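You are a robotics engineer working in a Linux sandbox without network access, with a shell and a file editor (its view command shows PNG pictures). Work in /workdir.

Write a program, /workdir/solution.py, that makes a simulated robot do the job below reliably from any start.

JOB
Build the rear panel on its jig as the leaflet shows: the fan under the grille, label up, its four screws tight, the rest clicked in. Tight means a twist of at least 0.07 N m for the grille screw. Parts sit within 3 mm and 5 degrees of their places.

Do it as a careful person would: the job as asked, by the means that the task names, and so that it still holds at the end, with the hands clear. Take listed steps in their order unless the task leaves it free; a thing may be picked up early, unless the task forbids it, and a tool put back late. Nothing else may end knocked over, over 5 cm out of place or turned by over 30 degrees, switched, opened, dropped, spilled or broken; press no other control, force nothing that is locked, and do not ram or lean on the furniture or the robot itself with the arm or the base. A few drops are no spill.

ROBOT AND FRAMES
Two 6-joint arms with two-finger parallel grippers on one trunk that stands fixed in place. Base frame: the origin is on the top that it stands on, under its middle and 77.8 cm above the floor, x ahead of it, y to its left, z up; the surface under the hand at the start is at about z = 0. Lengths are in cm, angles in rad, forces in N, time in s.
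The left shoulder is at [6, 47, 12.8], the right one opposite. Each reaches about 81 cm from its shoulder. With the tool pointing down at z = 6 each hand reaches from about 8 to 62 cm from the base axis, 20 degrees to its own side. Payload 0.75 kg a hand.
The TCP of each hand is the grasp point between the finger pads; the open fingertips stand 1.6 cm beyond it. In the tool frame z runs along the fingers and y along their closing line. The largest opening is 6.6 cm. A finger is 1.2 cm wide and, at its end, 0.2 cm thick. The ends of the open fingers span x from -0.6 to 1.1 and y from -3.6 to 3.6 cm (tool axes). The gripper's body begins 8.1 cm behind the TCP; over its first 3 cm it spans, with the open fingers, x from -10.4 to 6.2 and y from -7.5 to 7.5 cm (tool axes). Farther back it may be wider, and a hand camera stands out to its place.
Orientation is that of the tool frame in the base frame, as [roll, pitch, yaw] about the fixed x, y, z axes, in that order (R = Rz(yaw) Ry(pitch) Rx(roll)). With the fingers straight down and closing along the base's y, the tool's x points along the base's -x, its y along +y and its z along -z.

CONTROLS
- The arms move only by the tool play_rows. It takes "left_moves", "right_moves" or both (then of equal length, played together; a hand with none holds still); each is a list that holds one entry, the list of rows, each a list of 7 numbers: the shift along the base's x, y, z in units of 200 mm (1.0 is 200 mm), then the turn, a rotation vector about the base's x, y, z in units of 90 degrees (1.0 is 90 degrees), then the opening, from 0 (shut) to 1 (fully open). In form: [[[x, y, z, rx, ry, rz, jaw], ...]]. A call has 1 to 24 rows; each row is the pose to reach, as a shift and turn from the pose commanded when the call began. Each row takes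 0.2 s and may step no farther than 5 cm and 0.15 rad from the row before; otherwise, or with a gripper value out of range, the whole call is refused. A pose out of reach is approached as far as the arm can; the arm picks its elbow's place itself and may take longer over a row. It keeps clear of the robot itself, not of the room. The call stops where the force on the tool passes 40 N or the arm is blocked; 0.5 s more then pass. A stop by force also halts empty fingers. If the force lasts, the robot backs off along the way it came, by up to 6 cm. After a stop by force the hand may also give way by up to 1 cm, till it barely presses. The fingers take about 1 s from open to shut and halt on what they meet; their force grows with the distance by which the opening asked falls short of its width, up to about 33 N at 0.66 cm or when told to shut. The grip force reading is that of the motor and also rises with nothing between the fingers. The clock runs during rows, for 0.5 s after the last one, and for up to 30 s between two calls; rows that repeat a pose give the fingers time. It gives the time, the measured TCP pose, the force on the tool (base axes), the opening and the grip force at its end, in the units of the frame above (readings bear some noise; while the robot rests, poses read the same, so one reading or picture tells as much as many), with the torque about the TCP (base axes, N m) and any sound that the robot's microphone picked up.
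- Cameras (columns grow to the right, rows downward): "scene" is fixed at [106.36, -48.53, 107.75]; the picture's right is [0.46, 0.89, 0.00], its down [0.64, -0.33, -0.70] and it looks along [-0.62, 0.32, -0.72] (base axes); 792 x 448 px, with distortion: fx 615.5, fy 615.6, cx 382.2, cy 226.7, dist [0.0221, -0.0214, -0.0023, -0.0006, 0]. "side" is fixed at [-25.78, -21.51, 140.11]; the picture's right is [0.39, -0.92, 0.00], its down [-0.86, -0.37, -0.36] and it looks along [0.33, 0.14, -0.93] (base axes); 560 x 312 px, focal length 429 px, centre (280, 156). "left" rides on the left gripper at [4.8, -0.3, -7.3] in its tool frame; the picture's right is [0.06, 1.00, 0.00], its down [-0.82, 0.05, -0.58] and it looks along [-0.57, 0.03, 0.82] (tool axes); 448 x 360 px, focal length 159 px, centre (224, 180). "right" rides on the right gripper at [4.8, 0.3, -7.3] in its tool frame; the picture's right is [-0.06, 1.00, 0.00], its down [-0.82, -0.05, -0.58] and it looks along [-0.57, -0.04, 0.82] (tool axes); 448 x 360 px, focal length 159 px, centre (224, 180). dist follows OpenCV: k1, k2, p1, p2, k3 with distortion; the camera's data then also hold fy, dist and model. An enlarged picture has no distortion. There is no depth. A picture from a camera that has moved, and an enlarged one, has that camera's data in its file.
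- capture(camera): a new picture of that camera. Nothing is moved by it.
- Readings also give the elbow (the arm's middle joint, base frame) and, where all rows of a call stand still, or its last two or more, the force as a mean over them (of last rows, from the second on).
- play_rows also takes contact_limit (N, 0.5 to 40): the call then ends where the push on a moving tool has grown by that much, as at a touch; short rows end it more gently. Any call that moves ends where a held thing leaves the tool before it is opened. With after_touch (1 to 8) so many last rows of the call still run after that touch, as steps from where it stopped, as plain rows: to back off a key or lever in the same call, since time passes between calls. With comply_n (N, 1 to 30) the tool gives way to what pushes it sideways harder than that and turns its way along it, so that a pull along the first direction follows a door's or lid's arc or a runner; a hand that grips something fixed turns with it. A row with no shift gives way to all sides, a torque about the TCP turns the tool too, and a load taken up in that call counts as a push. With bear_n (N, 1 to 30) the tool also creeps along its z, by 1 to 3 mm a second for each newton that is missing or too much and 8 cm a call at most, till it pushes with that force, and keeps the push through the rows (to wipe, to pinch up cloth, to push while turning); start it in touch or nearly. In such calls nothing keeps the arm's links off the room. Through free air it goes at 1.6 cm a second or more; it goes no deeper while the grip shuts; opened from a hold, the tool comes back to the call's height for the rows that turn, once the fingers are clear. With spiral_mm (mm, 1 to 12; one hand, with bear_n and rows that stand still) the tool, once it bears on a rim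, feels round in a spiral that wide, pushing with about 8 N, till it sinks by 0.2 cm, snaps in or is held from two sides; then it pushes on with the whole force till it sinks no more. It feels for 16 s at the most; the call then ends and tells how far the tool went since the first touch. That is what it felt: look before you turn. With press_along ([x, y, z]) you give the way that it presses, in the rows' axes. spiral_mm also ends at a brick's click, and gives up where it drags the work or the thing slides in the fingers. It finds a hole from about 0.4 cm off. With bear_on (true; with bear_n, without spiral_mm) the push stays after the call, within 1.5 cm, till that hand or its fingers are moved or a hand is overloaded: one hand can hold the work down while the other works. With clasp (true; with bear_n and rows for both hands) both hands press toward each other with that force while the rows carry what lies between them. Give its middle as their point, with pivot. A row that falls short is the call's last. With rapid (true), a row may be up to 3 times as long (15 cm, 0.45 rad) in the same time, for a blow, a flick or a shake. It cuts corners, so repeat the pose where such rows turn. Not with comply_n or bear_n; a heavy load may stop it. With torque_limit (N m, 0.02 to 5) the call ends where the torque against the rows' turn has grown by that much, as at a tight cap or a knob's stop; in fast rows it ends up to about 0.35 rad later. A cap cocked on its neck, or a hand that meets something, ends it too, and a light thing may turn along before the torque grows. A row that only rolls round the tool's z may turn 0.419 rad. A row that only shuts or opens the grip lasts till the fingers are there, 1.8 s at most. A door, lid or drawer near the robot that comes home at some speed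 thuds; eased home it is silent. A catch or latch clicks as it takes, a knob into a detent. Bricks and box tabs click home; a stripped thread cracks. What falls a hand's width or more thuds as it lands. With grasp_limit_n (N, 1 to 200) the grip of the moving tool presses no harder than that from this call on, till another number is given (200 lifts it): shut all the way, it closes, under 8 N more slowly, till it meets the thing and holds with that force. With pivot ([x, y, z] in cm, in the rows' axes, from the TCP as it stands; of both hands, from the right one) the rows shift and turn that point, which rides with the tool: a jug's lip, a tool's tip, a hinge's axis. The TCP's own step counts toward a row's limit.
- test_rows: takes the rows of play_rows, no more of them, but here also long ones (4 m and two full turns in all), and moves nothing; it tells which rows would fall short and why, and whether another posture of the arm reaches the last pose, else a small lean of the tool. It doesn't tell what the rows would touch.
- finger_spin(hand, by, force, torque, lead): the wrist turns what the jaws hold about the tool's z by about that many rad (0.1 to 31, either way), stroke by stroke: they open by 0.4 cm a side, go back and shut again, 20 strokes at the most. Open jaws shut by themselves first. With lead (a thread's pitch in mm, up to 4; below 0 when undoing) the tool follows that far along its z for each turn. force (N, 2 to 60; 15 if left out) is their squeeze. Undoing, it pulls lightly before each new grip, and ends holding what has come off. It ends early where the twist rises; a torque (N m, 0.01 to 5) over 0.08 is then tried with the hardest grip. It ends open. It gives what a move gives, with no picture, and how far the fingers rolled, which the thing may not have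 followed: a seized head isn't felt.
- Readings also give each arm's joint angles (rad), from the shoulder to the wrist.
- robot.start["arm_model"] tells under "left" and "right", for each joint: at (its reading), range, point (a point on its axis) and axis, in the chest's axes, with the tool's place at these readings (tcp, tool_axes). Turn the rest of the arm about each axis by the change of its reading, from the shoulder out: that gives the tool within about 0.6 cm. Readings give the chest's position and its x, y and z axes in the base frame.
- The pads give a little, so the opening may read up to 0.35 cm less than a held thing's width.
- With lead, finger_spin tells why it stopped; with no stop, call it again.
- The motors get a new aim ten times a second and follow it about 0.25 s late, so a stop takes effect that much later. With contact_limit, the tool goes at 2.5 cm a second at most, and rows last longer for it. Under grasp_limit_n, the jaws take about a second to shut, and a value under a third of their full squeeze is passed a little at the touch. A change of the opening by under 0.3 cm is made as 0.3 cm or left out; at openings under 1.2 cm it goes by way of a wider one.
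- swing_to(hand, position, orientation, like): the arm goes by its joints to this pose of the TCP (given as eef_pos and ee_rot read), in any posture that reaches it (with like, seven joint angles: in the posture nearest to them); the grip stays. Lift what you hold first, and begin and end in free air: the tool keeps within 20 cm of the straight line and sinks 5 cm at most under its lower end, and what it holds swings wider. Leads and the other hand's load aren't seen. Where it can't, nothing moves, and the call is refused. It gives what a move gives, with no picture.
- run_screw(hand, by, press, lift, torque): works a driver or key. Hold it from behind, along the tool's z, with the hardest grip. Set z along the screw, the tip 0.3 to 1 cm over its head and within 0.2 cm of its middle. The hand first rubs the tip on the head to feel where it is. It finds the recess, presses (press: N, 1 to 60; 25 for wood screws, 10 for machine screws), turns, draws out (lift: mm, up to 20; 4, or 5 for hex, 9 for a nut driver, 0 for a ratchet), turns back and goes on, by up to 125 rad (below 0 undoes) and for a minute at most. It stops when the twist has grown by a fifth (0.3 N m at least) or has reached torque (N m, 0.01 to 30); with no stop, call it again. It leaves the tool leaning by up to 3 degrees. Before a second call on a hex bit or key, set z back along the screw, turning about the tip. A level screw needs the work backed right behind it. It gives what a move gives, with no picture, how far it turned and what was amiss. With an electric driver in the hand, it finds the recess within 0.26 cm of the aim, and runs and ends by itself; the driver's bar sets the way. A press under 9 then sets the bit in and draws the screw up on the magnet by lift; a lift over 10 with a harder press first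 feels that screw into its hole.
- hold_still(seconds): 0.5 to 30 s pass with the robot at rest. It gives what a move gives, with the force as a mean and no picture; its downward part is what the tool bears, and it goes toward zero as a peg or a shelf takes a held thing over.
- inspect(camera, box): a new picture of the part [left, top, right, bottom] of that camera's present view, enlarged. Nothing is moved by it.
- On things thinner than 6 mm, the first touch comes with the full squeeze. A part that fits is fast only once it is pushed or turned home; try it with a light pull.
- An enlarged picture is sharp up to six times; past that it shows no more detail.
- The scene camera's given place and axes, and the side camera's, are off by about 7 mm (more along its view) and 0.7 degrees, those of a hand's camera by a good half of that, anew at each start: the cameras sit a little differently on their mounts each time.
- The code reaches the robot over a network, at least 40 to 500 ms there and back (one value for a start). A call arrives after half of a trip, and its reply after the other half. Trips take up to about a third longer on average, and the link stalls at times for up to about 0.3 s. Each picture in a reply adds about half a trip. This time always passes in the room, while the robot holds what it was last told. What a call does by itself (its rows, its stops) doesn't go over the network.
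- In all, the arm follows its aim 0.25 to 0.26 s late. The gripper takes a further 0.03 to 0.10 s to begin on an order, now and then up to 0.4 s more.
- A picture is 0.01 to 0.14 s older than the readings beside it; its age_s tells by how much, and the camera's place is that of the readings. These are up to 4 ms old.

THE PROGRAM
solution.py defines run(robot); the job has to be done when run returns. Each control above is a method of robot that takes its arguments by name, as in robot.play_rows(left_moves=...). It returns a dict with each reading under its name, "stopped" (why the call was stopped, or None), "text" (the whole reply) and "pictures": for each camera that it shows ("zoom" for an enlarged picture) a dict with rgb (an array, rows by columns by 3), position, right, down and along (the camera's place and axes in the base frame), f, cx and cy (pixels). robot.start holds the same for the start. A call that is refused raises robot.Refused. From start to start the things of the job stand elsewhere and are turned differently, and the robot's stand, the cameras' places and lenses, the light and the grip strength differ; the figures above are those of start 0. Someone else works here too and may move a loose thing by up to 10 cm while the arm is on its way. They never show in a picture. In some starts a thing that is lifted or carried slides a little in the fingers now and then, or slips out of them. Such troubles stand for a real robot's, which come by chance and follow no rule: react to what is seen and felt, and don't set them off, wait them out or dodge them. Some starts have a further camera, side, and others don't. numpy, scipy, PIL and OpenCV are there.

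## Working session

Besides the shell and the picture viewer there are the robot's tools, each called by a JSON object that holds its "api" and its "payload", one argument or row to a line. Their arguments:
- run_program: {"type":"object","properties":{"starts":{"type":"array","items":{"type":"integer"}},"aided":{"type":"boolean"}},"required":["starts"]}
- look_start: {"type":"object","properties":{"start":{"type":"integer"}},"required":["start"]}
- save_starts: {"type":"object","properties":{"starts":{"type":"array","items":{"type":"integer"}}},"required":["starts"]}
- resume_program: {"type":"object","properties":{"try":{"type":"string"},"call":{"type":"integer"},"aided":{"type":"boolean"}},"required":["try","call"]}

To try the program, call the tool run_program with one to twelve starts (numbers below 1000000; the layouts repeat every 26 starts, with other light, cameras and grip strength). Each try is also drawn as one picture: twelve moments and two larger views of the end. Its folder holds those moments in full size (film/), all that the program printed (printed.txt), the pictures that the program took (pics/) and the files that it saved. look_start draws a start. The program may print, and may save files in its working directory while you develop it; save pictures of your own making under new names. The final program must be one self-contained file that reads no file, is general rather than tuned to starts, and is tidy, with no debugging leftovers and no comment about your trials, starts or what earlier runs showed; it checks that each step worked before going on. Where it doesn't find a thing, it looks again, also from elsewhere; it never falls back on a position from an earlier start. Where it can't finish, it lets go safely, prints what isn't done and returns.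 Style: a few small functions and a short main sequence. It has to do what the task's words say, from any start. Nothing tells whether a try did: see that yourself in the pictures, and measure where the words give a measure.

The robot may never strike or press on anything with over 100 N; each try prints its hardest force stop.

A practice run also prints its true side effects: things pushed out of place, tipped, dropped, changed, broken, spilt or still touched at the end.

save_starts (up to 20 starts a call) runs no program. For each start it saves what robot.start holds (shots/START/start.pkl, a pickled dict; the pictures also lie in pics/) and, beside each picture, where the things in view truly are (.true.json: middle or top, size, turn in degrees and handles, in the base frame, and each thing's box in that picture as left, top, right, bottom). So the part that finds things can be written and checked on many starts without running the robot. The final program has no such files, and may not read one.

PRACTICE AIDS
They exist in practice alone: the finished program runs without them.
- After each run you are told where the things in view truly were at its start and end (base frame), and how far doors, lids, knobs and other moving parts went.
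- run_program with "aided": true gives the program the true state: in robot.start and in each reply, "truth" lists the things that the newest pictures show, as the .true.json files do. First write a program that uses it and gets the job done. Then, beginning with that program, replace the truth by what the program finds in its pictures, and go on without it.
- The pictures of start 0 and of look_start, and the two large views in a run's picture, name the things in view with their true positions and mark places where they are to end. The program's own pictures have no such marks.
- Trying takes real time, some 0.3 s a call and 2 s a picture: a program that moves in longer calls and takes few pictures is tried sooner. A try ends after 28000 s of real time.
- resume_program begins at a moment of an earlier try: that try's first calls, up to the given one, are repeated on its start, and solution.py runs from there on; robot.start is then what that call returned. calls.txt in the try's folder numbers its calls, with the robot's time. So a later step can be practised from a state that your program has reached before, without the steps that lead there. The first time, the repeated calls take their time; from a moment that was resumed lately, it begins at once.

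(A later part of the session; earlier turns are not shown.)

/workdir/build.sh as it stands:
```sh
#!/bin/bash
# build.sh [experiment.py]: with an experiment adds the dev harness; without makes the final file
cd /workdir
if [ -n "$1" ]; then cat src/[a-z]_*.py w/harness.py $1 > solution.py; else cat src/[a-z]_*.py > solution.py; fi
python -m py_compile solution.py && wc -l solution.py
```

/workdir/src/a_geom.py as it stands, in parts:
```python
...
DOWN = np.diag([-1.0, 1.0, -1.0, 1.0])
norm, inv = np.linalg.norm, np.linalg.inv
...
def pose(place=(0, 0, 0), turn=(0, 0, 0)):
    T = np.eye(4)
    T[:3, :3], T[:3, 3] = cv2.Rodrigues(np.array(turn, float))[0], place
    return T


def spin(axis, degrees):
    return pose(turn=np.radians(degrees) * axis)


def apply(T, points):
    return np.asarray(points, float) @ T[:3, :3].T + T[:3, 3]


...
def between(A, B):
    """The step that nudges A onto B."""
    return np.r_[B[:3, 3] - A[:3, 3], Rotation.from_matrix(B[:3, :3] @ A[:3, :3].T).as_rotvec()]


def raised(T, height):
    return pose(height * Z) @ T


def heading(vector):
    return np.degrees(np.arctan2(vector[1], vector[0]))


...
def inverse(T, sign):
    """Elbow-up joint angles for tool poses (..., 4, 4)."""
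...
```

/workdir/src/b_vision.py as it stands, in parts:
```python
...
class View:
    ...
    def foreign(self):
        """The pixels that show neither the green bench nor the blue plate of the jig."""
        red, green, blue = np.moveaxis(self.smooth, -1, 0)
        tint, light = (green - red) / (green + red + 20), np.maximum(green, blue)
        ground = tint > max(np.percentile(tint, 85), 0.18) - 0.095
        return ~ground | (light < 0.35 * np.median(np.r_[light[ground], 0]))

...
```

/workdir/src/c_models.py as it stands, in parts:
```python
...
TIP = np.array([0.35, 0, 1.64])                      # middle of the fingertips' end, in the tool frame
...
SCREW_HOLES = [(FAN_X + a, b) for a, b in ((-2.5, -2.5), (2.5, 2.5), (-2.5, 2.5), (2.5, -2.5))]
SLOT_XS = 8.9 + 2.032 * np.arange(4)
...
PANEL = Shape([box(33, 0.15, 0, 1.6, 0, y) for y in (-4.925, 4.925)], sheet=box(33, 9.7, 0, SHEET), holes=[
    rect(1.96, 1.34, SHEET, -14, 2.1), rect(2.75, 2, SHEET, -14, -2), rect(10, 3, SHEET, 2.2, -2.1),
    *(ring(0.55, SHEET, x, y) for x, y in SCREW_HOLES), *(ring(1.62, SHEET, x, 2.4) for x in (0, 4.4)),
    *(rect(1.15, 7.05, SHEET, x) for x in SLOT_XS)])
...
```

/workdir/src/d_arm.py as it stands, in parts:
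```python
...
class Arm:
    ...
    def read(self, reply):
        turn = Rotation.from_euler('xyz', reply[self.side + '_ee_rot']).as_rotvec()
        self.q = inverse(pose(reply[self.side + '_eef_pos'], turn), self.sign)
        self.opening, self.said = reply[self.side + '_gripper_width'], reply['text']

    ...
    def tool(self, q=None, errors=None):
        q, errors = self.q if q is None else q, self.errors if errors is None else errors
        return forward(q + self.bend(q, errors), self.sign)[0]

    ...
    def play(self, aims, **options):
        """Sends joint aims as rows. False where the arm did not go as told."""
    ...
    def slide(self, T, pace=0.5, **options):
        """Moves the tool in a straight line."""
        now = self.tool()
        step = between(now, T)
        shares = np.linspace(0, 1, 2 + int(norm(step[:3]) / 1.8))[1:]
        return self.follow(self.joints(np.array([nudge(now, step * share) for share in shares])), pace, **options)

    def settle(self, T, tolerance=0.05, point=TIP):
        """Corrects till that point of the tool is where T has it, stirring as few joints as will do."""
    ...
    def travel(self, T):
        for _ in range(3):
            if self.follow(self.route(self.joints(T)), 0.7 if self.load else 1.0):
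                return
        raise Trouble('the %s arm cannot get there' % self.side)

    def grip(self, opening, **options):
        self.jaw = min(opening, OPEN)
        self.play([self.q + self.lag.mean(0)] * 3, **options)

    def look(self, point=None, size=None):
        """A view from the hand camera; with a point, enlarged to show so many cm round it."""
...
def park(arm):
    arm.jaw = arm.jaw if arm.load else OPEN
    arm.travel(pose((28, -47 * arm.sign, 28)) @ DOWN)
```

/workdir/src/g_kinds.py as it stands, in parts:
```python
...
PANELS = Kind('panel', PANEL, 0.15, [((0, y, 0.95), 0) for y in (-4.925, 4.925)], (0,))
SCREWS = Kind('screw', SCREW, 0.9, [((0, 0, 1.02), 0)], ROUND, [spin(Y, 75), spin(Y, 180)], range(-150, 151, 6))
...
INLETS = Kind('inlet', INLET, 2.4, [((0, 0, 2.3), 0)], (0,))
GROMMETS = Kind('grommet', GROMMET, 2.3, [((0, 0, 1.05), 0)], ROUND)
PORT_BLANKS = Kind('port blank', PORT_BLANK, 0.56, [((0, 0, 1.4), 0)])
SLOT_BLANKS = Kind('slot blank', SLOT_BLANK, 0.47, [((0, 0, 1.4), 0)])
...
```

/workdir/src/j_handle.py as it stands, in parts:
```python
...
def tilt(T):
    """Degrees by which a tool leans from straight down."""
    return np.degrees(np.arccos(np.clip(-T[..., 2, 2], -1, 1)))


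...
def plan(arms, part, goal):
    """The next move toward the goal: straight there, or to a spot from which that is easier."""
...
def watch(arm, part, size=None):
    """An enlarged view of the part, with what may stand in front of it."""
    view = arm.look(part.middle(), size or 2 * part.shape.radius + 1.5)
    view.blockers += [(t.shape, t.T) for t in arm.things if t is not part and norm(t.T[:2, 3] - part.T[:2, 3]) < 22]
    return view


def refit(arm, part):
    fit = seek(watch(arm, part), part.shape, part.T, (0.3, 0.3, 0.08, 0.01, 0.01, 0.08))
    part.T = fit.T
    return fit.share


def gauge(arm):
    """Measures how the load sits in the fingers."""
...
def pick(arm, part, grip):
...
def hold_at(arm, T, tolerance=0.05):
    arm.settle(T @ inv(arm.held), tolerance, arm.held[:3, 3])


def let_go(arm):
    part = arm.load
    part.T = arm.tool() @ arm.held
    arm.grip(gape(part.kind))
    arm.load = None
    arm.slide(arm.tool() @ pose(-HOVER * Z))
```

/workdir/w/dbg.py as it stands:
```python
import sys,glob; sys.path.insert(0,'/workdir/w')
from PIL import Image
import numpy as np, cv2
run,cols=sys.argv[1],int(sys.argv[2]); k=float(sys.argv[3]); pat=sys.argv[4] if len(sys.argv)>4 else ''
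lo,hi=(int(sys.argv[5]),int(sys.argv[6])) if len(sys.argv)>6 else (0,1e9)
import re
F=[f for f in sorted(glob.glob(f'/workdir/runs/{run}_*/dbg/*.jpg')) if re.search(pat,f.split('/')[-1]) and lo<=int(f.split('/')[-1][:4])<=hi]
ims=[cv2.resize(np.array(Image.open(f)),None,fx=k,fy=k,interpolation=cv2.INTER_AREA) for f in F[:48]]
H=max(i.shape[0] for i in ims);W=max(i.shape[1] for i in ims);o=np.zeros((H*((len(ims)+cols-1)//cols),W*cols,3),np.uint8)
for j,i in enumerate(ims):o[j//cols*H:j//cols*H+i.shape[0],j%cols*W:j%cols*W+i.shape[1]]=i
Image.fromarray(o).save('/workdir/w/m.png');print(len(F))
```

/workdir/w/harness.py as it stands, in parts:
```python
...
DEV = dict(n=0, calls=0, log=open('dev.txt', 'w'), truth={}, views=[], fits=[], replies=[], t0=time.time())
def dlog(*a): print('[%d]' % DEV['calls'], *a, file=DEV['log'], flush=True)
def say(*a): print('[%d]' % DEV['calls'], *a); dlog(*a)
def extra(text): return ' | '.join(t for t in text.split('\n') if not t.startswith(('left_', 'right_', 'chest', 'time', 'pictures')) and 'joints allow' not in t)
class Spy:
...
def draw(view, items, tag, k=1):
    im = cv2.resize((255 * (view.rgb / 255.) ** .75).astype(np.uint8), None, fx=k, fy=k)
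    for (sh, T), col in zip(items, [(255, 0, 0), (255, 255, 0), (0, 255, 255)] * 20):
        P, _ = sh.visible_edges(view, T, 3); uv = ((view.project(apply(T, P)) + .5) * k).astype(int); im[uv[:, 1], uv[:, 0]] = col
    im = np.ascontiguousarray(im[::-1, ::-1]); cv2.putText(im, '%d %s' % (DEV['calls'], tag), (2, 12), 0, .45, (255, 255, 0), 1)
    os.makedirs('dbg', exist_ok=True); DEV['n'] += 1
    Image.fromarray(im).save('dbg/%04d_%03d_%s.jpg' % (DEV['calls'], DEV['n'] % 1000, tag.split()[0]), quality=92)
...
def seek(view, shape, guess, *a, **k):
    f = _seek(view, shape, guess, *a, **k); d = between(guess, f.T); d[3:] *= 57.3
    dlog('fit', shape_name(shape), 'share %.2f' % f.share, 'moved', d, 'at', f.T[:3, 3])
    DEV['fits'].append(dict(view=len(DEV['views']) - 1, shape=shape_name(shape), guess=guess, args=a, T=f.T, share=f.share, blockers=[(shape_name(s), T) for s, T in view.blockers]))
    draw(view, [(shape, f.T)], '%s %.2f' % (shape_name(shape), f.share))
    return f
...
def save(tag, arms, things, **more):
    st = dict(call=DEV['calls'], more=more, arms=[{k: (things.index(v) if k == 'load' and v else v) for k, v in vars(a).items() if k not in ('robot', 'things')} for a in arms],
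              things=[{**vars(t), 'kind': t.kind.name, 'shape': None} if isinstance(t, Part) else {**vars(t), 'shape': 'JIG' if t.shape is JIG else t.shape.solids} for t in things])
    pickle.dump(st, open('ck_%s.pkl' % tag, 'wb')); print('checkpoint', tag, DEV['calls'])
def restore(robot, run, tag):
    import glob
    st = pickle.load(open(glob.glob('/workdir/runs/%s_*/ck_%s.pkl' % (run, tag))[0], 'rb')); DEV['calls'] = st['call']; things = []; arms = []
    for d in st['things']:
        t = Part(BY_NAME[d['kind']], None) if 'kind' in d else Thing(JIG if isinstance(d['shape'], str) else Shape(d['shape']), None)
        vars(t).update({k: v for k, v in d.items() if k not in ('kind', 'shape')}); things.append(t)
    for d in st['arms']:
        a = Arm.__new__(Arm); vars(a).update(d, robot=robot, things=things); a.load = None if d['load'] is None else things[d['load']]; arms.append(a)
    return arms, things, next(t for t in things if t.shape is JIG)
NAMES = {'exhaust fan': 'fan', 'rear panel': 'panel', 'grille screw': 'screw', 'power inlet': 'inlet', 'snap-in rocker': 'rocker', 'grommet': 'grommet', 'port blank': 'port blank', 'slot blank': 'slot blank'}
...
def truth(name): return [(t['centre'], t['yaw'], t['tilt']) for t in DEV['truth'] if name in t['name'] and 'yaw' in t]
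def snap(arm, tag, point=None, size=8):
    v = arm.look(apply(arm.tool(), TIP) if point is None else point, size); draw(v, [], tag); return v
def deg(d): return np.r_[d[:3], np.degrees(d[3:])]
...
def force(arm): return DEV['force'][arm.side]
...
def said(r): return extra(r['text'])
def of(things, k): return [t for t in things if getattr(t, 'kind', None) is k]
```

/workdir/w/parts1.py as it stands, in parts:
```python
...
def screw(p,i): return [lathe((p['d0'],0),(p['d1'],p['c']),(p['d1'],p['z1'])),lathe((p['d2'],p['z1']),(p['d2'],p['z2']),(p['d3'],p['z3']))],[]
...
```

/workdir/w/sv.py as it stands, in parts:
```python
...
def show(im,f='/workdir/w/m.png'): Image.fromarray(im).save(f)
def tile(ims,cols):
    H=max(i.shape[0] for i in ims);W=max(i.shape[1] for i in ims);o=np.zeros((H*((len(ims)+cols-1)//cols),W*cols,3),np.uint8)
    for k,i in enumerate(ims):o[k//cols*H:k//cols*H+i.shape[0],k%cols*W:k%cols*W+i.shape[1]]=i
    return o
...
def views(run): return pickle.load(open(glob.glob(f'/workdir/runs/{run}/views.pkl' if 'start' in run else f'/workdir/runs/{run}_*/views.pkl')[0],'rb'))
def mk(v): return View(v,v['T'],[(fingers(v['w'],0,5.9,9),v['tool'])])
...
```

```bash
cd /workdir && cat > exp/e14.py <<'E'
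def experiment(robot):
    arms, things, jig = restore(robot, '043', 'm'); L, R = arms
    panel, = of(things, PANELS); screw = of(things, SCREWS)[1]; arm = L
    T = arm.tool(); seat = screw.T @ pose(.6 * Z); e6 = np.eye(6)[5] * arm.sign
    def roll(to, step, **k):
        a = inverse(arm.aim, arm.sign); d = to - a[5] * arm.sign
        return arm.play([a + e6 * s for s in np.linspace(0, d, 2 + int(abs(d) / step))[1:]], **k)
    def yaw(): watch(arm, screw, 3); return [t[1] for t in truth('grille') if t[0][2] > 3]
    def series(a, n):
        M = []; lag = []
        for k in range(n): roll(a + .07 * (k + 1), .07); M.append(DEV['last']['left_moment'][2]); lag.append((inverse(arm.aim, arm.sign)[5] - arm.q[5]) * arm.sign)
        say(M, 'mean %.3f lag %.4f' % (np.mean(M), np.mean(lag)), arm.opening, (apply(arm.tool(), TIP * Z) - seat[:3, 3]), force(arm), yaw())
    roll(0, .3); say(yaw()); series(0, 12)
    say([robot.hold_still(seconds=.5)['left_moment'][2] for k in range(6)])
    arm.grip(1.7); series(.84, 12)
    for z, x in ((-.08, 0), (-.2, 0), (-.1, .2)):
        arm.grip(1.7); roll(0, .4); t = arm.tool(); arm.settle(pose(seat[:3, 3] + z * Z) @ spin(Z, heading(-t[:3, 0])) @ DOWN @ pose(-TIP * Z - x * X), .04, TIP * Z); arm.grip(0)
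        series(0, 12)
E
./build.sh exp/e14.py
```

```text
1050 solution.py
```

{"api": "resume_program", "payload": {
  "try": "043_start0",
  "call": 406,
  "aided": true
}}

```text
start 0: the program ran to its end; ended at 847 s after 102 calls; force stops 0; side effects: rp screw2 is still touched; picture: runs/044_start0/film.png
truly, at the start (base frame, cm): exhaust fan middle [15.1, -4.4, 1.3], turned -85.0 degrees; rear panel middle [40.4, 1.8, 0.8], turned -90.0 degrees; grille screw middle [32.8, -8.6, 0.7], turned 41.0 degrees; grille screw middle [26.7, -5.8, 1.4], turned -34.0 degrees; grille screw middle [36.3, -19.0, 0.4], turned 0.0 degrees; power inlet middle [33.5, 45.3, 1.3], turned 176.0 degrees; snap-in rocker middle [25.5, 34.8, 0.8], turned -49.0 degrees; port blank middle [33.0, 25.5, 0.9], turned -155.0 degrees; grommet middle [22.8, -46.9, 0.7], turned 113.0 degrees; grommet middle [14.6, -30.0, 0.7], turned 161.0 degrees; slot blank middle [49.0, 23.5, 0.9], turned -67.0 degrees; slot blank middle [40.6, 37.5, 0.9], turned 177.0 degrees; slot blank middle [21.9, 27.4, 0.9], turned -115.0 degrees; slot blank middle [17.6, 15.4, 0.9], turned -177.0 degrees; cross screwdriver middle [34.5, -28.6, 10.1], turned -90.0 degrees; rear panel leaflet middle [59.3, -2.6, 13.3], turned -89.0 degrees
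truly, at the end (base frame, cm): exhaust fan middle [25.8, 6.0, 2.3], turned -90.0 degrees; rear panel middle [25.8, -2.0, 4.3], turned -90.0 degrees; grille screw middle [23.3, 8.5, 3.4], turned -114.0 degrees; grille screw middle [36.3, -19.0, 0.4], turned -42.0 degrees; power inlet middle [33.5, 45.3, 1.3], turned 176.0 degrees; snap-in rocker middle [25.5, 34.8, 0.8], turned -49.0 degrees; port blank middle [33.0, 25.5, 0.9], turned -155.0 degrees; grommet middle [22.8, -46.9, 0.7], turned 113.0 degrees; grommet middle [14.6, -30.0, 0.7], turned 161.0 degrees; slot blank middle [49.0, 23.5, 0.9], turned -67.0 degrees; slot blank middle [40.6, 37.5, 0.9], turned 177.0 degrees; slot blank middle [21.9, 27.4, 0.9], turned -115.0 degrees; slot blank middle [17.6, 15.4, 0.9], turned -177.0 degrees; exhaust fan rotor middle [25.8, 6.0, 2.2], turned to -0.4 degrees (shut 0.0, open 360.0); electric cross screwdriver middle [34.4, -37.3, 15.9], turned -90.0 degrees; way bar (green end pushed in: it drives in; red: o middle [33.9, -37.3, 10.8], slid to 0.5 (shut -0.5, open 0.5)
truly, parts that move: exhaust fan rotor turns from 0 (shut) to 360 (open) degrees: -0.2 at the start, -0.5 to -0.2 on the way, -0.4 at the end; way bar (green end pushed in: it drives in; red: o slides from -5 (shut) to 5 (open) mm: 5 at the start, 5 to 5 on the way, 5 at the end
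[408] [-82.0]
[421] [0.06, 0.08, 0.07, 0.1, 0.1, 0.07, 0.11, 0.06, 0.03, 0.05, 0.06, 0.11] mean 0.075 lag 0.0081 0.74 [-0.07 -0.07  0.05] [-0.6, 1.6, 0.0] [-85.0]
[427] [0.03, 0.06, 0.01, 0.03, 0.01, 0.03]
[441] [0.0, -0.04, 0.0, 0.01, 0.03, 0.02, -0.03, 0.0, -0.01, 0.03, 0.01, 0.05] mean 0.006 lag 0.0016 1.75 [-0.05 -0.08  0.12] [1.0, -2.3, -0.6] [-85.0]
[465] [0.09, 0.06, 0.1, 0.06, 0.09, 0.13, 0.04, 0.11, 0.06, 0.06, 0.07, 0.14] mean 0.084 lag 0.0093 0.74 [-0.01  0.07 -0.03] [1.0, 1.3, -1.0] [-88.0]
[489] [0.07, 0.06, 0.08, 0.04, 0.09, 0.18, 0.07, 0.04, 0.11, 0.05, 0.14, 0.09] mean 0.085 lag 0.0123 0.78 [-0.07 -0.15 -0.1 ] [-1.9, 0.5, -0.1] [-106.0]
[508] [0.07, 0.13, 0.07, 0.11, 0.06, 0.1, 0.08, 0.09, 0.15, 0.17, 0.08, 0.08] mean 0.099 lag 0.0164 0.8 [-0.13 -0.29 -0.11] [-0.8, -1.7, 2.4] [-114.0]
real 90 s, 508 calls
```

```bash
cd /workdir && grep -il -E "crack|click|sound" runs/04[0-4]_*/dev.txt runs/03[6-9]_*/dev.txt; grep -h -i -E "crack|click|sound" runs/04[0-4]_*/dev.txt | head
python w/dbg.py 043 4 0.7 '' 440 446
```

```text
4
```

View /workdir/w/m.png

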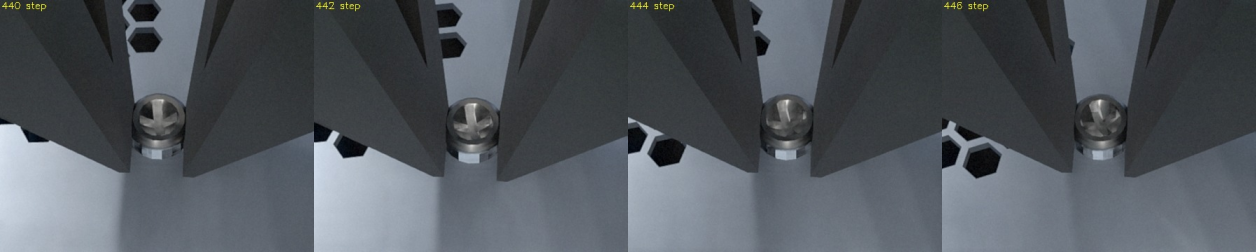

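```bash
cd /workdir && cat > exp/e15.py <<'E'
def experiment(robot):
    arms, things, jig = restore(robot, '036', 'j'); L, R = arms
    panel, = of(things, PANELS); of(things, SCREWS)[1].T = panel.T @ pose((*SCREW_HOLES[0], -.4))
    for t in things:
        if isinstance(t, Part): dlog(t.kind.name, t.T[:3, 3], heading(t.T[:3, 0]))
    jobs = [(of(things, INLETS)[0], pose((-14, -2, .15 - 1.8)), 1.8), (of(things, PORT_BLANKS)[0], pose((2.2, -2.1, .15 - .58)), .58),
            (of(things, GROMMETS)[1], pose((4.4, 2.4, .15 - .7)), .7), (of(things, SLOT_BLANKS)[3], pose((SLOT_XS[0], 0, .15 - .58)) @ spin(Z, 90), .58)]
    for part, seat, depth in jobs:
        goal = panel.T @ seat
        while True:
            t0 = time.time(); arm, grip, start, target, final = plan(arms, part, raised(goal, .15)); say(part.kind.name, arm.side, final, tilt(start @ grip), tilt(target @ grip), '%.1f s' % (time.time() - t0))
            part.T = start; pick(arm, part, grip); say('held', deg(between(inv(grip), arm.held)), arm.opening)
            if final: break
            arm.travel(raised(target, 2) @ inv(arm.held)); arm.slide(raised(target, -.1) @ inv(arm.held), .2, learn=False); let_go(arm); refit(arm, part); park(arm)
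        target = raised(target, -.15)
        arm.travel(raised(target, depth + 2) @ inv(arm.held)); gauge(arm)
        v = arm.look(apply(target, depth * Z), 2 * part.shape.radius + 5); v.blockers.append((part.shape, part.T)); f = seek(v, PANEL, panel.T, (.1, .1, .03, .005, .005, .005), pose(target[:3, 3]))
        say('local', deg(between(target, f.T @ inv(panel.T) @ target))); target = f.T @ inv(panel.T) @ target
        hold_at(arm, raised(target, depth + .3), .04); say(deg(between(target, arm.tool() @ arm.held)))
        save('h' + part.kind.name[:2], arms, things, target=target)
        for d in (depth - .3, 0, -.5, -1, -1.5, -2, -2.5, -3):
            arm.slide(raised(target, d) @ inv(arm.held), .15, learn=False); say(d, deg(between(target, arm.tool() @ arm.held)), force(arm), said(DEV['last'])); part.T = arm.tool() @ arm.held
            if 'click' in arm.said: break
        draw(watch(arm, part), [(part.shape, part.T)], 'in')
        arm.slide(arm.tool(), learn=False); let_go(arm); part.T = target; refit(arm, part); say(deg(between(target, part.T)), [t for t in DEV['truth'] if NAMES.get(t['name']) == part.kind.name and t.get('centre')[2] > 2])
        park(arm)
    save('n', arms, things)
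E
./build.sh exp/e15.py
```

```text
1059 solution.py
```

{"api": "resume_program", "payload": {
  "try": "036_start0",
  "call": 319,
  "aided": true
}}

```text
start 0: the program ran to its end; ended at 913 s after 186 calls; force stops 7, the hardest at 55 N; side effects: none; picture: runs/045_start0/film.png
truly, at the start (base frame, cm): exhaust fan middle [15.1, -4.4, 1.3], turned -85.0 degrees; rear panel middle [40.4, 1.8, 0.8], turned -90.0 degrees; grille screw middle [32.8, -8.6, 0.7], turned 41.0 degrees; grille screw middle [26.7, -5.8, 1.4], turned -34.0 degrees; grille screw middle [36.3, -19.0, 0.4], turned 0.0 degrees; power inlet middle [33.5, 45.3, 1.3], turned 176.0 degrees; snap-in rocker middle [25.5, 34.8, 0.8], turned -49.0 degrees; port blank middle [33.0, 25.5, 0.9], turned -155.0 degrees; grommet middle [22.8, -46.9, 0.7], turned 113.0 degrees; grommet middle [14.6, -30.0, 0.7], turned 161.0 degrees; slot blank middle [49.0, 23.5, 0.9], turned -67.0 degrees; slot blank middle [40.6, 37.5, 0.9], turned 177.0 degrees; slot blank middle [21.9, 27.4, 0.9], turned -115.0 degrees; slot blank middle [17.6, 15.4, 0.9], turned -177.0 degrees; cross screwdriver middle [34.5, -28.6, 10.1], turned -90.0 degrees; rear panel leaflet middle [59.3, -2.6, 13.3], turned -89.0 degrees
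truly, at the end (base frame, cm): exhaust fan middle [25.8, 6.0, 2.3], turned -90.0 degrees; rear panel middle [25.8, -2.0, 4.3], turned -90.0 degrees; grille screw middle [36.3, -19.0, 0.4], turned -42.0 degrees; power inlet middle [23.8, 12.0, 3.1], turned -90.0 degrees; snap-in rocker middle [25.5, 34.8, 0.8], turned -49.0 degrees; port blank middle [23.5, -4.3, 4.5], turned 94.0 degrees; grommet middle [22.8, -46.9, 0.7], turned 113.0 degrees; grommet middle [28.2, -6.4, 3.7], turned 151.0 degrees; slot blank middle [49.0, 23.5, 0.9], turned -67.0 degrees; slot blank middle [40.6, 37.5, 0.9], turned 177.0 degrees; slot blank middle [21.9, 27.4, 0.9], turned -115.0 degrees; slot blank middle [25.8, -11.0, 4.3], turned -89.0 degrees; electric cross screwdriver middle [34.4, -37.3, 15.9], turned -90.0 degrees; way bar (green end pushed in: it drives in; red: o middle [33.9, -37.3, 10.8], slid to 0.5 (shut -0.5, open 0.5); cross screwdriver middle [34.5, -28.6, 10.1], turned -90.0 degrees
truly, parts that move: way bar (green end pushed in: it drives in; red: o slides from -5 (shut) to 5 (open) mm: 5 at the start, 5 to 5 on the way, 5 at the end; exhaust fan rotor turns from 0 (shut) to 360 (open) degrees: -0.2 at the start, -0.3 to -0.2 on the way, -0.2 at the end
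-7.1, 28.0] stops so far: 3, the hardest at 53 N
[429] -2.5 [ 0.1   0.1  -0.22  1.16 -0.64 -0.02] [-3.4, -6.8, 37.3] stops so far: 3, the hardest at 53 N
[430] -3 [ 0.11  0.11 -0.23  1.46 -0.73 -0.02] [1.9, 3.8, 3.1] stops so far: 4, the hardest at 53 N | stopped in row 8 (right hand): the force on the tool passed its limit at 46 N (the readings are from after the stop); the commanded pose is now the measured one
[435] [-0.01 -0.    0.04 -0.16  0.04 -9.1 ] [{'name': 'grommet', 'centre': [28.2, -6.4, 3.7], 'size': [2.3, 2.3, 1.4], 'yaw': 151.0, 'tilt': 0, 'foot_top_z': [3.0, 4.4]}]
[436] slot blank left False 19.999999999999993 19.999999999999993 17.3 s
[456] held [ 0.03 -0.02  0.11  0.81 -0.52 -0.37] 0.38
[463] slot blank right True 0.5314620780496399 0.2606534992289828 0.2 s
[481] held [ 0.02  0.06 -0.08 -0.64 -0.16  0.07] 0.38
[485] local [ 0.04  0.07  0.    0.1  -0.44  0.43]
[490] [ 0.01 -0.02  0.85 -0.37 -0.32 -0.05]
checkpoint hsl 490
[491] 0.27999999999999997 [ 0.04  0.16  0.49  0.24 -0.04  0.12] [-0.7, 1.2, 10.3] stops so far: 4, the hardest at 53 N
[492] 0 [ 0.04  0.16  0.48  0.24 -0.09  0.12] [0.1, 1.3, 19.2] stops so far: 4, the hardest at 53 N
[493] -0.5 [ 0.05  0.2   0.49  0.7  -0.2   0.23] [-2.1, -1.1, 24.2] stops so far: 4, the hardest at 53 N
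[494] -1 [ 0.08  0.28  0.5   1.05 -0.59  0.34] [-2.3, -4.0, 30.4] stops so far: 4, the hardest at 53 N
[495] -1.5 [ 0.1   0.32  0.5   1.29 -0.76  0.35] [-4.1, -5.8, 39.3] stops so far: 4, the hardest at 53 N
[496] -2 [ 0.12  0.35  0.49  1.69 -0.86  0.29] [-2.0, -2.2, -0.9] stops so far: 5, the hardest at 53 N | stopped in row 8 (right hand): the force on the tool passed its limit at 48 N (the readings are from after the stop); the commanded pose is now the measured one
[497] -2.5 [ 0.15  0.39  0.5   1.86 -0.97  0.52] [-1.7, -3.1, -1.0] stops so far: 6, the hardest at 55 N | stopped in row 7 (right hand): the force on the tool passed its limit at 55 N (the readings are from after the stop); the commanded pose is now the measured one
[498] -3 [ 0.15  0.4   0.5   2.21 -1.08  0.58] [-1.6, -3.5, 0.1] stops so far: 7, the hardest at 55 N | stopped in row 7 (right hand): the force on the tool passed its limit at 49 N (the readings are from after the stop); the commanded pose is now the measured one
[503] [ 0.05  0.01 -0.12 -0.25 -0.13  0.33] [{'name': 'slot blank', 'centre': [25.8, -11.0, 4.3], 'size': [1.7, 7.8, 1.7], 'yaw': -89.0, 'tilt': 21, 'foot_top_z': [3.2, 5.4]}]
checkpoint n 505
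real 207 s, 505 calls
```

```bash
cd /workdir && cut -c1-200 runs/045_start0/printed.txt | sed 's/stops so far: [0-9]*, the hardest at [0-9]* N//' | head -60; python w/dbg.py 045 6 0.46
```

```text
[319] inlet left True 0.0 0.2606534992289828 0.1 s
[327] held [-0.08 -0.02 -0.02  0.39 -0.61  0.13] 2.28
[331] local [ 0.01  0.06  0.01  0.05 -0.15  0.15]
[340] [ 0.   -0.01  2.11  0.02  0.37 -0.02]
checkpoint hin 340
[341] 1.5 [-0.04  0.11  1.51  0.13 -0.12 -0.05] [1.8, -1.3, 3.0] 
[342] 0 [-0.03  0.09  0.04  0.12 -0.11 -0.09] [-0.2, -0.8, 6.9] 
[343] -0.5 [ 0.01 -0.    0.01 -0.11 -0.18 -0.09] [-0.8, 0.5, 16.1] 
[344] -1 [ 0.01 -0.03 -0.11 -0.5  -0.31 -0.27] [-2.4, 3.4, 23.8] heard: snap
[345] -1.5 [ 0.01 -0.04 -0.12 -0.67 -0.32 -0.1 ] [-3.8, 8.2, 32.4] 
[346] -2 [ 0.02 -0.04 -0.11 -0.9  -0.44 -0.17] [0.6, -0.9, 0.7]  | stopped in row 6 (left hand): the force on the tool passed its limit at 45 N (the readings are fr
[347] -2.5 [ 0.02 -0.06 -0.11 -1.29 -0.68 -0.12] [-0.1, 0.1, 3.9] heard: pop |  | stopped in row 7 (left hand): the force on the tool passed its limit at 50 N (the 
[348] -3 [ 0.03 -0.08 -0.1  -1.45 -0.86 -0.35] [0.1, 0.2, 5.0]  | stopped in row 6 (left hand): the force on the tool passed its limit at 53 N (the readings are fro
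[353] [-0.02  0.01 -0.11 -0.1   0.   -0.19] [{'name': 'power inlet', 'centre': [23.8, 12.0, 3.1], 'size': [3.1, 2.4, 2.5], 'yaw': -90.0, 'tilt': 0, 'foot_top_z': [1.9, 4.4]}]
[354] port blank left True 0.0 0.2606534992289828 0.2 s
[366] held [ 0.02 -0.    0.14 -0.49  0.27 -0.25] 0.47
[370] local [-0.02 -0.02  0.03 -0.18  0.05  0.22]
[379] [ 0.02 -0.06  1.01 -0.31 -0.09 -0.  ]
checkpoint hpo 379
[380] 0.27999999999999997 [ 0.07 -0.19  0.53 -0.59 -0.33 -0.02] [0.2, -3.7, 3.5] 
[381] 0 [ 0.07 -0.26  0.38 -0.71 -0.22 -0.02] [0.8, -6.4, 11.4] 
[382] -0.5 [ 0.02 -0.3   0.22 -1.11 -0.34  0.13] [3.8, -9.0, 13.4] 
[383] -1 [ 0.02 -0.32  0.21 -1.28 -0.35  0.24] [-3.2, 6.4, 13.3] 
[384] -1.5 [ 0.03 -0.34  0.21 -1.62 -0.59  0.12] [-0.5, 0.9, 20.3] 
[385] -2 [ 0.04 -0.36  0.2  -1.79 -0.65  0.11] [-8.1, 18.0, 16.6] 
[386] -2.5 [ 0.04 -0.39  0.19 -2.13 -0.66  0.11] [-3.9, 8.2, 26.8] 
[387] -3 [ 0.03 -0.48  0.16 -2.58 -0.9  -0.02] [-8.5, 22.6, 22.7] 
[392] [ 0.    0.09  0.06 -0.14 -0.12  0.1 ] [{'name': 'port blank', 'centre': [23.7, -4.7, 4.3], 'size': [10.6, 3.6, 1.7], 'yaw': 90.0, 'tilt': 3, 'foot_top_z': [3.2, 5.4]}]
[393] grommet right True 0.0 0.2606534992289828 2.8 s
[411] held [-0.14  0.04  0.14  1.1  -2.62  0.24] 2.05
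[414] local [-0.05  0.05 -0.01 -0.12 -0.09  0.31]
[422] [-0.01 -0.    0.97 -0.45 -0.08  0.07]
checkpoint hgr 422
[423] 0.39999999999999997 [0.   0.01 0.34 0.22 0.1  0.05] [0.2, 3.1, 4.5] 
[424] 0 [-0.01 -0.01  0.03 -0.14 -0.25  0.1 ] [1.0, 2.6, 7.6] 
[425] -0.5 [ 0.01  0.03 -0.02  0.15  0.02  0.07] [2.0, 3.9, 16.6] 
[426] -1 [ 0.06  0.04 -0.11  0.38 -0.16 -0.04] [0.8, 1.5, 22.6] heard: snap | 
[427] -1.5 [ 0.07  0.06 -0.14  0.93 -0.38 -0.04] [0.1, -1.6, 25.6] 
[428] -2 [ 0.11  0.1  -0.22  1.07 -0.57 -0.03] [-3.7, -7.1, 28.0] 
[429] -2.5 [ 0.1   0.1  -0.22  1.16 -0.64 -0.02] [-3.4, -6.8, 37.3] 
[430] -3 [ 0.11  0.11 -0.23  1.46 -0.73 -0.02] [1.9, 3.8, 3.1]  | stopped in row 8 (right hand): the force on the tool passed its limit at 46 N (the readings are fr
[435] [-0.01 -0.    0.04 -0.16  0.04 -9.1 ] [{'name': 'grommet', 'centre': [28.2, -6.4, 3.7], 'size': [2.3, 2.3, 1.4], 'yaw': 151.0, 'tilt': 0, 'foot_top_z': [3.0, 4.4]}]
[436] slot blank left False 19.999999999999993 19.999999999999993 17.3 s
[456] held [ 0.03 -0.02  0.11  0.81 -0.52 -0.37] 0.38
[463] slot blank right True 0.5314620780496399 0.2606534992289828 0.2 s
[481] held [ 0.02  0.06 -0.08 -0.64 -0.16  0.07] 0.38
[485] local [ 0.04  0.07  0.    0.1  -0.44  0.43]
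[490] [ 0.01 -0.02  0.85 -0.37 -0.32 -0.05]
checkpoint hsl 490
[491] 0.27999999999999997 [ 0.04  0.16  0.49  0.24 -0.04  0.12] [-0.7, 1.2, 10.3] 
[492] 0 [ 0.04  0.16  0.48  0.24 -0.09  0.12] [0.1, 1.3, 19.2] 
[493] -0.5 [ 0.05  0.2   0.49  0.7  -0.2   0.23] [-2.1, -1.1, 24.2] 
[494] -1 [ 0.08  0.28  0.5   1.05 -0.59  0.34] [-2.3, -4.0, 30.4] 
[495] -1.5 [ 0.1   0.32  0.5   1.29 -0.76  0.35] [-4.1, -5.8, 39.3] 
[496] -2 [ 0.12  0.35  0.49  1.69 -0.86  0.29] [-2.0, -2.2, -0.9]  | stopped in row 8 (right hand): the force on the tool passed its limit at 48 N (the readings are
[497] -2.5 [ 0.15  0.39  0.5   1.86 -0.97  0.52] [-1.7, -3.1, -1.0]  | stopped in row 7 (right hand): the force on the tool passed its limit at 55 N (the readings a
[498] -3 [ 0.15  0.4   0.5   2.21 -1.08  0.58] [-1.6, -3.5, 0.1]  | stopped in row 7 (right hand): the force on the tool passed its limit at 49 N (the readings are 
[503] [ 0.05  0.01 -0.12 -0.25 -0.13  0.33] [{'name': 'slot blank', 'centre': [25.8, -11.0, 4.3], 'size': [1.7, 7.8, 1.7], 'yaw': -89.0, 'tilt': 21, 'foot_top_z': [3.2, 5.4]}]
checkpoint n 505
real 207 s, 505 calls
27
```

View /workdir/w/m.png

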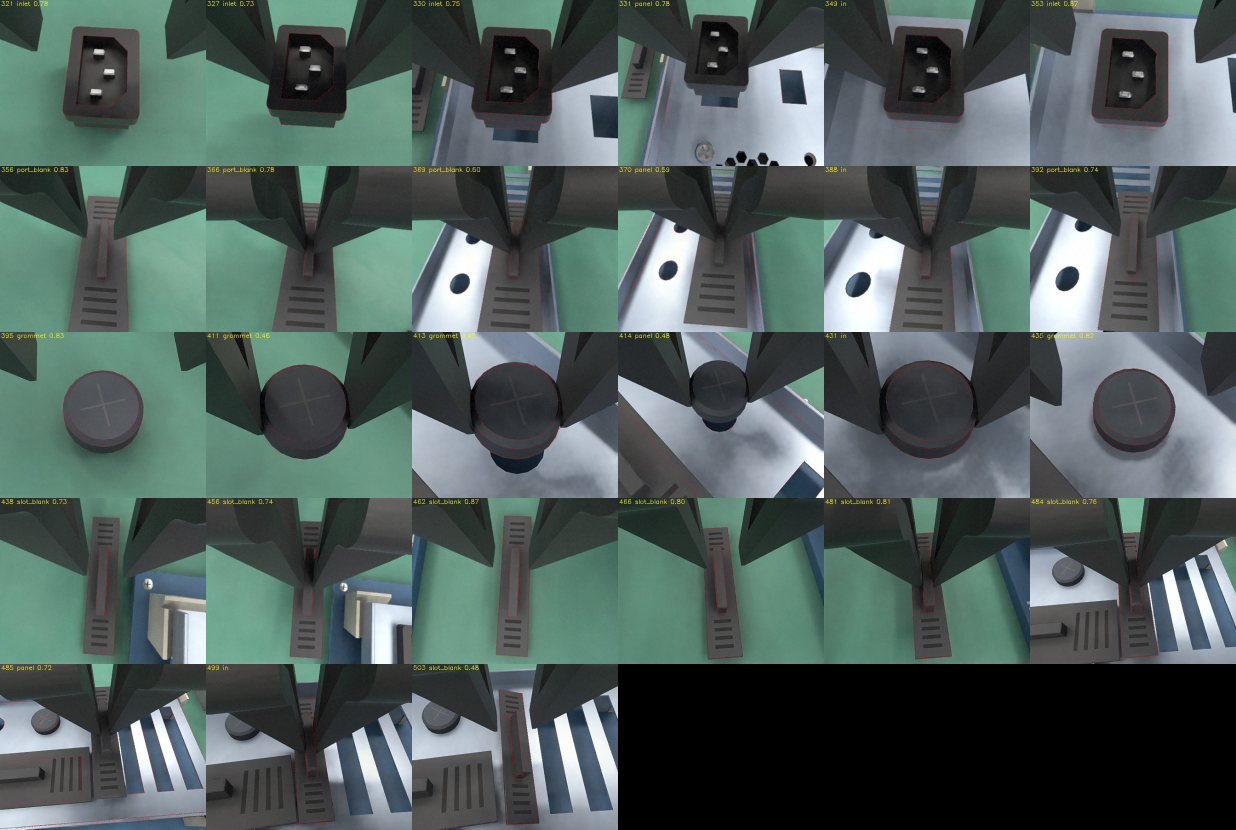

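```bash
cd /workdir
python - <<'E'
s=open('/workdir/w/harness.py').read()
s=s.replace("""and 'joints allow' not in t)""","""and 'joints allow' not in t and 'stops so far' not in t and t)""")
s=s.replace("    return arms, things, next(t","    DEV['more'] = st['more']\n    return arms, things, next(t")
open('/workdir/w/harness.py','w').write(s)
E
cat > exp/e16.py <<'E'
def experiment(robot):
    arms, things, jig = restore(robot, '045', 'hpo'); arm = next(a for a in arms if a.load); target = DEV['more']['target']; part = arm.load
    def state(tag): say(tag, DEV['last']['time'], deg(between(target, arm.tool() @ arm.held)), force(arm), said(DEV['last']))
    arm.slide(raised(target, .5) @ inv(arm.held), .15, learn=False); state('down')
    arm.play([inverse(arm.aim, arm.sign)] * 3, bear_n=25, spiral_mm=4, press_along=[0, 0, -1]); state('spiral')
    gauge(arm); say(deg(between(target, part.T)), truth(part.kind.name))
E
./build.sh exp/e16.py
```

```text
1039 solution.py
```

{"api": "resume_program", "payload": {
  "try": "045_start0",
  "call": 379,
  "aided": true
}}

```text
start 0: the program ran to its end; ended at 675 s after 3 calls; force stops 3, the hardest at 53 N; side effects: rp blank is still touched; picture: runs/046_start0/film.png
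truly, at the start (base frame, cm): exhaust fan middle [15.1, -4.4, 1.3], turned -85.0 degrees; rear panel middle [40.4, 1.8, 0.8], turned -90.0 degrees; grille screw middle [32.8, -8.6, 0.7], turned 41.0 degrees; grille screw middle [26.7, -5.8, 1.4], turned -34.0 degrees; grille screw middle [36.3, -19.0, 0.4], turned 0.0 degrees; power inlet middle [33.5, 45.3, 1.3], turned 176.0 degrees; snap-in rocker middle [25.5, 34.8, 0.8], turned -49.0 degrees; port blank middle [33.0, 25.5, 0.9], turned -155.0 degrees; grommet middle [22.8, -46.9, 0.7], turned 113.0 degrees; grommet middle [14.6, -30.0, 0.7], turned 161.0 degrees; slot blank middle [49.0, 23.5, 0.9], turned -67.0 degrees; slot blank middle [40.6, 37.5, 0.9], turned 177.0 degrees; slot blank middle [21.9, 27.4, 0.9], turned -115.0 degrees; slot blank middle [17.6, 15.4, 0.9], turned -177.0 degrees; cross screwdriver middle [34.5, -28.6, 10.1], turned -90.0 degrees; rear panel leaflet middle [59.3, -2.6, 13.3], turned -89.0 degrees
truly, at the end (base frame, cm): exhaust fan middle [25.8, 6.0, 2.3], turned -90.0 degrees; rear panel middle [25.8, -2.0, 4.3], turned -90.0 degrees; grille screw middle [36.3, -19.0, 0.4], turned -42.0 degrees; power inlet middle [23.8, 12.0, 3.1], turned -90.0 degrees; snap-in rocker middle [25.5, 34.8, 0.8], turned -49.0 degrees; port blank middle [23.7, -4.2, 4.0], turned 90.0 degrees; grommet middle [22.8, -46.9, 0.7], turned 113.0 degrees; grommet middle [14.6, -30.0, 0.7], turned 161.0 degrees; slot blank middle [49.0, 23.5, 0.9], turned -67.0 degrees; slot blank middle [40.6, 37.5, 0.9], turned 177.0 degrees; slot blank middle [21.9, 27.4, 0.9], turned -115.0 degrees; slot blank middle [17.6, 15.4, 0.9], turned -177.0 degrees; exhaust fan rotor middle [25.8, 6.0, 2.2], turned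 to -0.2 degrees (shut 0.0, open 360.0); electric cross screwdriver middle [34.4, -37.3, 15.9], turned -90.0 degrees; way bar (green end pushed in: it drives in; red: o middle [33.9, -37.3, 10.8], slid to 0.5 (shut -0.5, open 0.5); cross screwdriver middle [34.5, -28.6, 10.1], turned -90.0 degrees
truly, parts that move: way bar (green end pushed in: it drives in; red: o slides from -5 (shut) to 5 (open) mm: 5 at the start, 5 to 5 on the way, 5 at the end; exhaust fan rotor turns from 0 (shut) to 360 (open) degrees: -0.2 at the start, -0.2 to -0.2 on the way, -0.2 at the end
[380] down 665.3 [ 0.05 -0.16  0.73 -0.31 -0.21 -0.01] [1.6, -1.5, 2.7] 
[381] spiral 674.1 [ 0.03 -0.05 -0.11 -2.29 -0.95  0.08] [-1.4, 1.8, -2.2] the left tool went since the first touch: [-0.05, 0.32, -0.44] | heard: snap | stopped in row 3 (left hand): it sank and bears again, or is held from two sides; the commanded pose is now the measured one
[382] [ 0.02  0.01 -0.04 -0.03 -0.52 -0.  ] [([23.7, -4.2, 4.0], 90.0, 0)]
real 43 s, 382 calls
```

```bash
cd /workdir && cat > exp/e16.py <<'E'
def experiment(robot):
    arms, things, jig = restore(robot, '036', 'h'); arm = next(a for a in arms if a.load); target = DEV['more']['target']; part = arm.load
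    def state(tag): say(tag, DEV['last']['time'], deg(between(target, arm.tool() @ arm.held)), force(arm), said(DEV['last']))
    hold_at(arm, pose((.05, -.3, .3)) @ target); state('down')
    arm.play([inverse(arm.aim, arm.sign)] * 3, bear_n=6, spiral_mm=4, press_along=[0, 0, -1]); state('spiral')
    gauge(arm); say(deg(between(target, part.T)), truth('grille'))
    let_go(arm); draw(watch(arm, part), [], 'away'); say(truth('grille'))
E
./build.sh exp/e16.py
```

```text
1040 solution.py
```

{"api": "resume_program", "payload": {
  "try": "036_start0",
  "call": 307,
  "aided": true
}}

```text
start 0: the program ran to its end; ended at 574 s after 8 calls; force stops 0; side effects: none; picture: runs/047_start0/film.png
truly, at the start (base frame, cm): exhaust fan middle [15.1, -4.4, 1.3], turned -85.0 degrees; rear panel middle [40.4, 1.8, 0.8], turned -90.0 degrees; grille screw middle [32.8, -8.6, 0.7], turned 41.0 degrees; grille screw middle [26.7, -5.8, 1.4], turned -34.0 degrees; grille screw middle [36.3, -19.0, 0.4], turned 0.0 degrees; power inlet middle [33.5, 45.3, 1.3], turned 176.0 degrees; snap-in rocker middle [25.5, 34.8, 0.8], turned -49.0 degrees; port blank middle [33.0, 25.5, 0.9], turned -155.0 degrees; grommet middle [22.8, -46.9, 0.7], turned 113.0 degrees; grommet middle [14.6, -30.0, 0.7], turned 161.0 degrees; slot blank middle [49.0, 23.5, 0.9], turned -67.0 degrees; slot blank middle [40.6, 37.5, 0.9], turned 177.0 degrees; slot blank middle [21.9, 27.4, 0.9], turned -115.0 degrees; slot blank middle [17.6, 15.4, 0.9], turned -177.0 degrees; cross screwdriver middle [34.5, -28.6, 10.1], turned -90.0 degrees; rear panel leaflet middle [59.3, -2.6, 13.3], turned -89.0 degrees
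truly, at the end (base frame, cm): exhaust fan middle [25.8, 6.0, 2.3], turned -90.0 degrees; rear panel middle [25.8, -2.0, 4.3], turned -90.0 degrees; grille screw middle [32.8, -8.6, 0.7], turned 41.0 degrees; grille screw middle [23.2, 8.9, 4.0], turned 6.0 degrees; grille screw middle [36.3, -19.0, 0.4], turned -42.0 degrees; power inlet middle [33.5, 45.3, 1.3], turned 176.0 degrees; snap-in rocker middle [25.5, 34.8, 0.8], turned -49.0 degrees; port blank middle [33.0, 25.5, 0.9], turned -155.0 degrees; grommet middle [22.8, -46.9, 0.7], turned 113.0 degrees; grommet middle [14.6, -30.0, 0.7], turned 161.0 degrees; slot blank middle [49.0, 23.5, 0.9], turned -67.0 degrees; slot blank middle [40.6, 37.5, 0.9], turned 177.0 degrees; slot blank middle [21.9, 27.4, 0.9], turned -115.0 degrees; slot blank middle [17.6, 15.4, 0.9], turned -177.0 degrees; exhaust fan rotor middle [25.8, 6.0, 2.2], turned to -0.1 degrees (shut 0.0, open 360.0); rear panel leaflet middle [59.3, -2.6, 13.3], turned -89.0 degrees
truly, parts that move: way bar (green end pushed in: it drives in; red: o slides from -5 (shut) to 5 (open) mm: 5 at the start, 5 to 5 on the way, 5 at the end; exhaust fan rotor turns from 0 (shut) to 360 (open) degrees: 0 at the start, -0.1 to 0 on the way, -0.1 at the end
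[310] down 549.8 [ 0.05 -0.31  0.26  0.2   0.23 -0.15] [0.8, 0.3, -0.7] 
[311] spiral 568.8 [ 0.08  0.5  -0.31  2.13 -0.24  1.06] [-12.1, -15.8, 10.6] the right tool went since the first touch: [-0.1, 0.34, -0.45]
[312] [-0.02  0.51 -0.15 -1.61  1.21  1.41] [([32.8, -8.6, 0.7], 41.0, 180), ([23.5, 8.5, 4.1], -55.0, 7), ([36.3, -19.0, 0.4], -42.0, 75)]
[315] [([32.8, -8.6, 0.7], 41.0, 180), ([23.2, 8.9, 4.0], 6.0, 65), ([36.3, -19.0, 0.4], -42.0, 75)]
real 142 s, 315 calls
```

```bash
cd /workdir
cat > w/t.py <<'E'
exec(open('/workdir/w/sv.py').read())
V=[v for v in views('020_start8') if v['tag']=='survey']; ims=[]
for v in V:
    w=mk(v); im=v['rgb'].copy(); m=w.foreign().astype(np.uint8); e=m-cv2.erode(m,np.ones((3,3))); im[e>0]=(255,0,0); ims.append(cv2.resize(im[::-1,::-1],None,fx=.62,fy=.62,interpolation=cv2.INTER_AREA))
show(tile(ims,5)); print(len(V))
L=pickle.load(open('/workdir/w/layouts.pkl','rb')); print(type(L), L[0] if not isinstance(L,dict) else L[0])
E
python w/t.py | cut -c1-1500
```

```text
18
<class 'dict'> (array([[ 0.01,  1.  , -0.  , 26.64],
       [-1.  ,  0.01, -0.  , -1.41],
       [-0.  ,  0.  ,  1.  ,  0.  ],
       [ 0.  ,  0.  ,  0.  ,  1.  ]]), [{'name': 'exhaust fan', 'centre': [15.1, -4.4, 1.3], 'size': [6.0, 6.0, 2.5], 'yaw': -85.0, 'tilt': 0, 'foot_top_z': [0.0, 2.5]}, {'name': 'rear panel', 'centre': [40.4, 1.8, 0.8], 'size': [33.0, 10.0, 1.6], 'yaw': -90.0, 'tilt': 0, 'foot_top_z': [0.0, 1.6], 'box': [0, 86, 211, 152]}, {'name': 'grille screw', 'centre': [32.8, -8.6, 0.7], 'size': [0.9, 0.9, 1.4], 'yaw': 41.0, 'tilt': 180, 'foot_top_z': [0.0, 1.4], 'box': [23, 64, 36, 71]}, {'name': 'grille screw', 'centre': [26.7, -5.8, 1.4], 'size': [0.9, 0.9, 1.4], 'yaw': -34.0, 'tilt': 75, 'foot_top_z': [0.7, 2.0], 'box': [3, 0, 16, 16]}, {'name':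 'grille screw', 'centre': [36.3, -19.0, 0.4], 'size': [0.9, 0.9, 1.4], 'yaw': 0.0, 'tilt': 75, 'foot_top_z': [-0.3, 1.0]}, {'name': 'power inlet', 'centre': [33.5, 45.3, 1.3], 'size': [3.1, 2.4, 2.5], 'yaw': 176.0, 'tilt': 0, 'foot_top_z': [0.0, 2.5], 'box': [371, 70, 410, 96]}, {'name': 'snap-in rocker', 'centre': [25.5, 34.8, 0.8], 'size': [2.2, 1.6, 2.2], 'yaw': -49.0, 'tilt': 82, 'foot_top_z': [-0.2, 1.7], 'box': [327, 0, 354, 20]}, {'name': 'port blank', 'centre': [33.0, 25.5, 0.9], 'size': [10.6, 3.6, 1.7], 'yaw': -155.0, 'tilt': 0, 'foot_top_z': [0.0, 1.7], 'box': [233, 25, 276, 114]}, {'name': 'grommet', 'centre': [22.8, -46.9, 0.7], 'size': [2.3, 2.3, 1.4], 'yaw': 113.0, 'tilt': 0, 'foot_top_z': [0.0, 1.5]}, {'name': 'grommet', 'centre': [14.6, -30.0, 0.7], 'size': [2.3, 2.3, 1.4], 'yaw': 161.0, 'tilt': 0, 'foot_top_z': [0.0, 1.5]},
```

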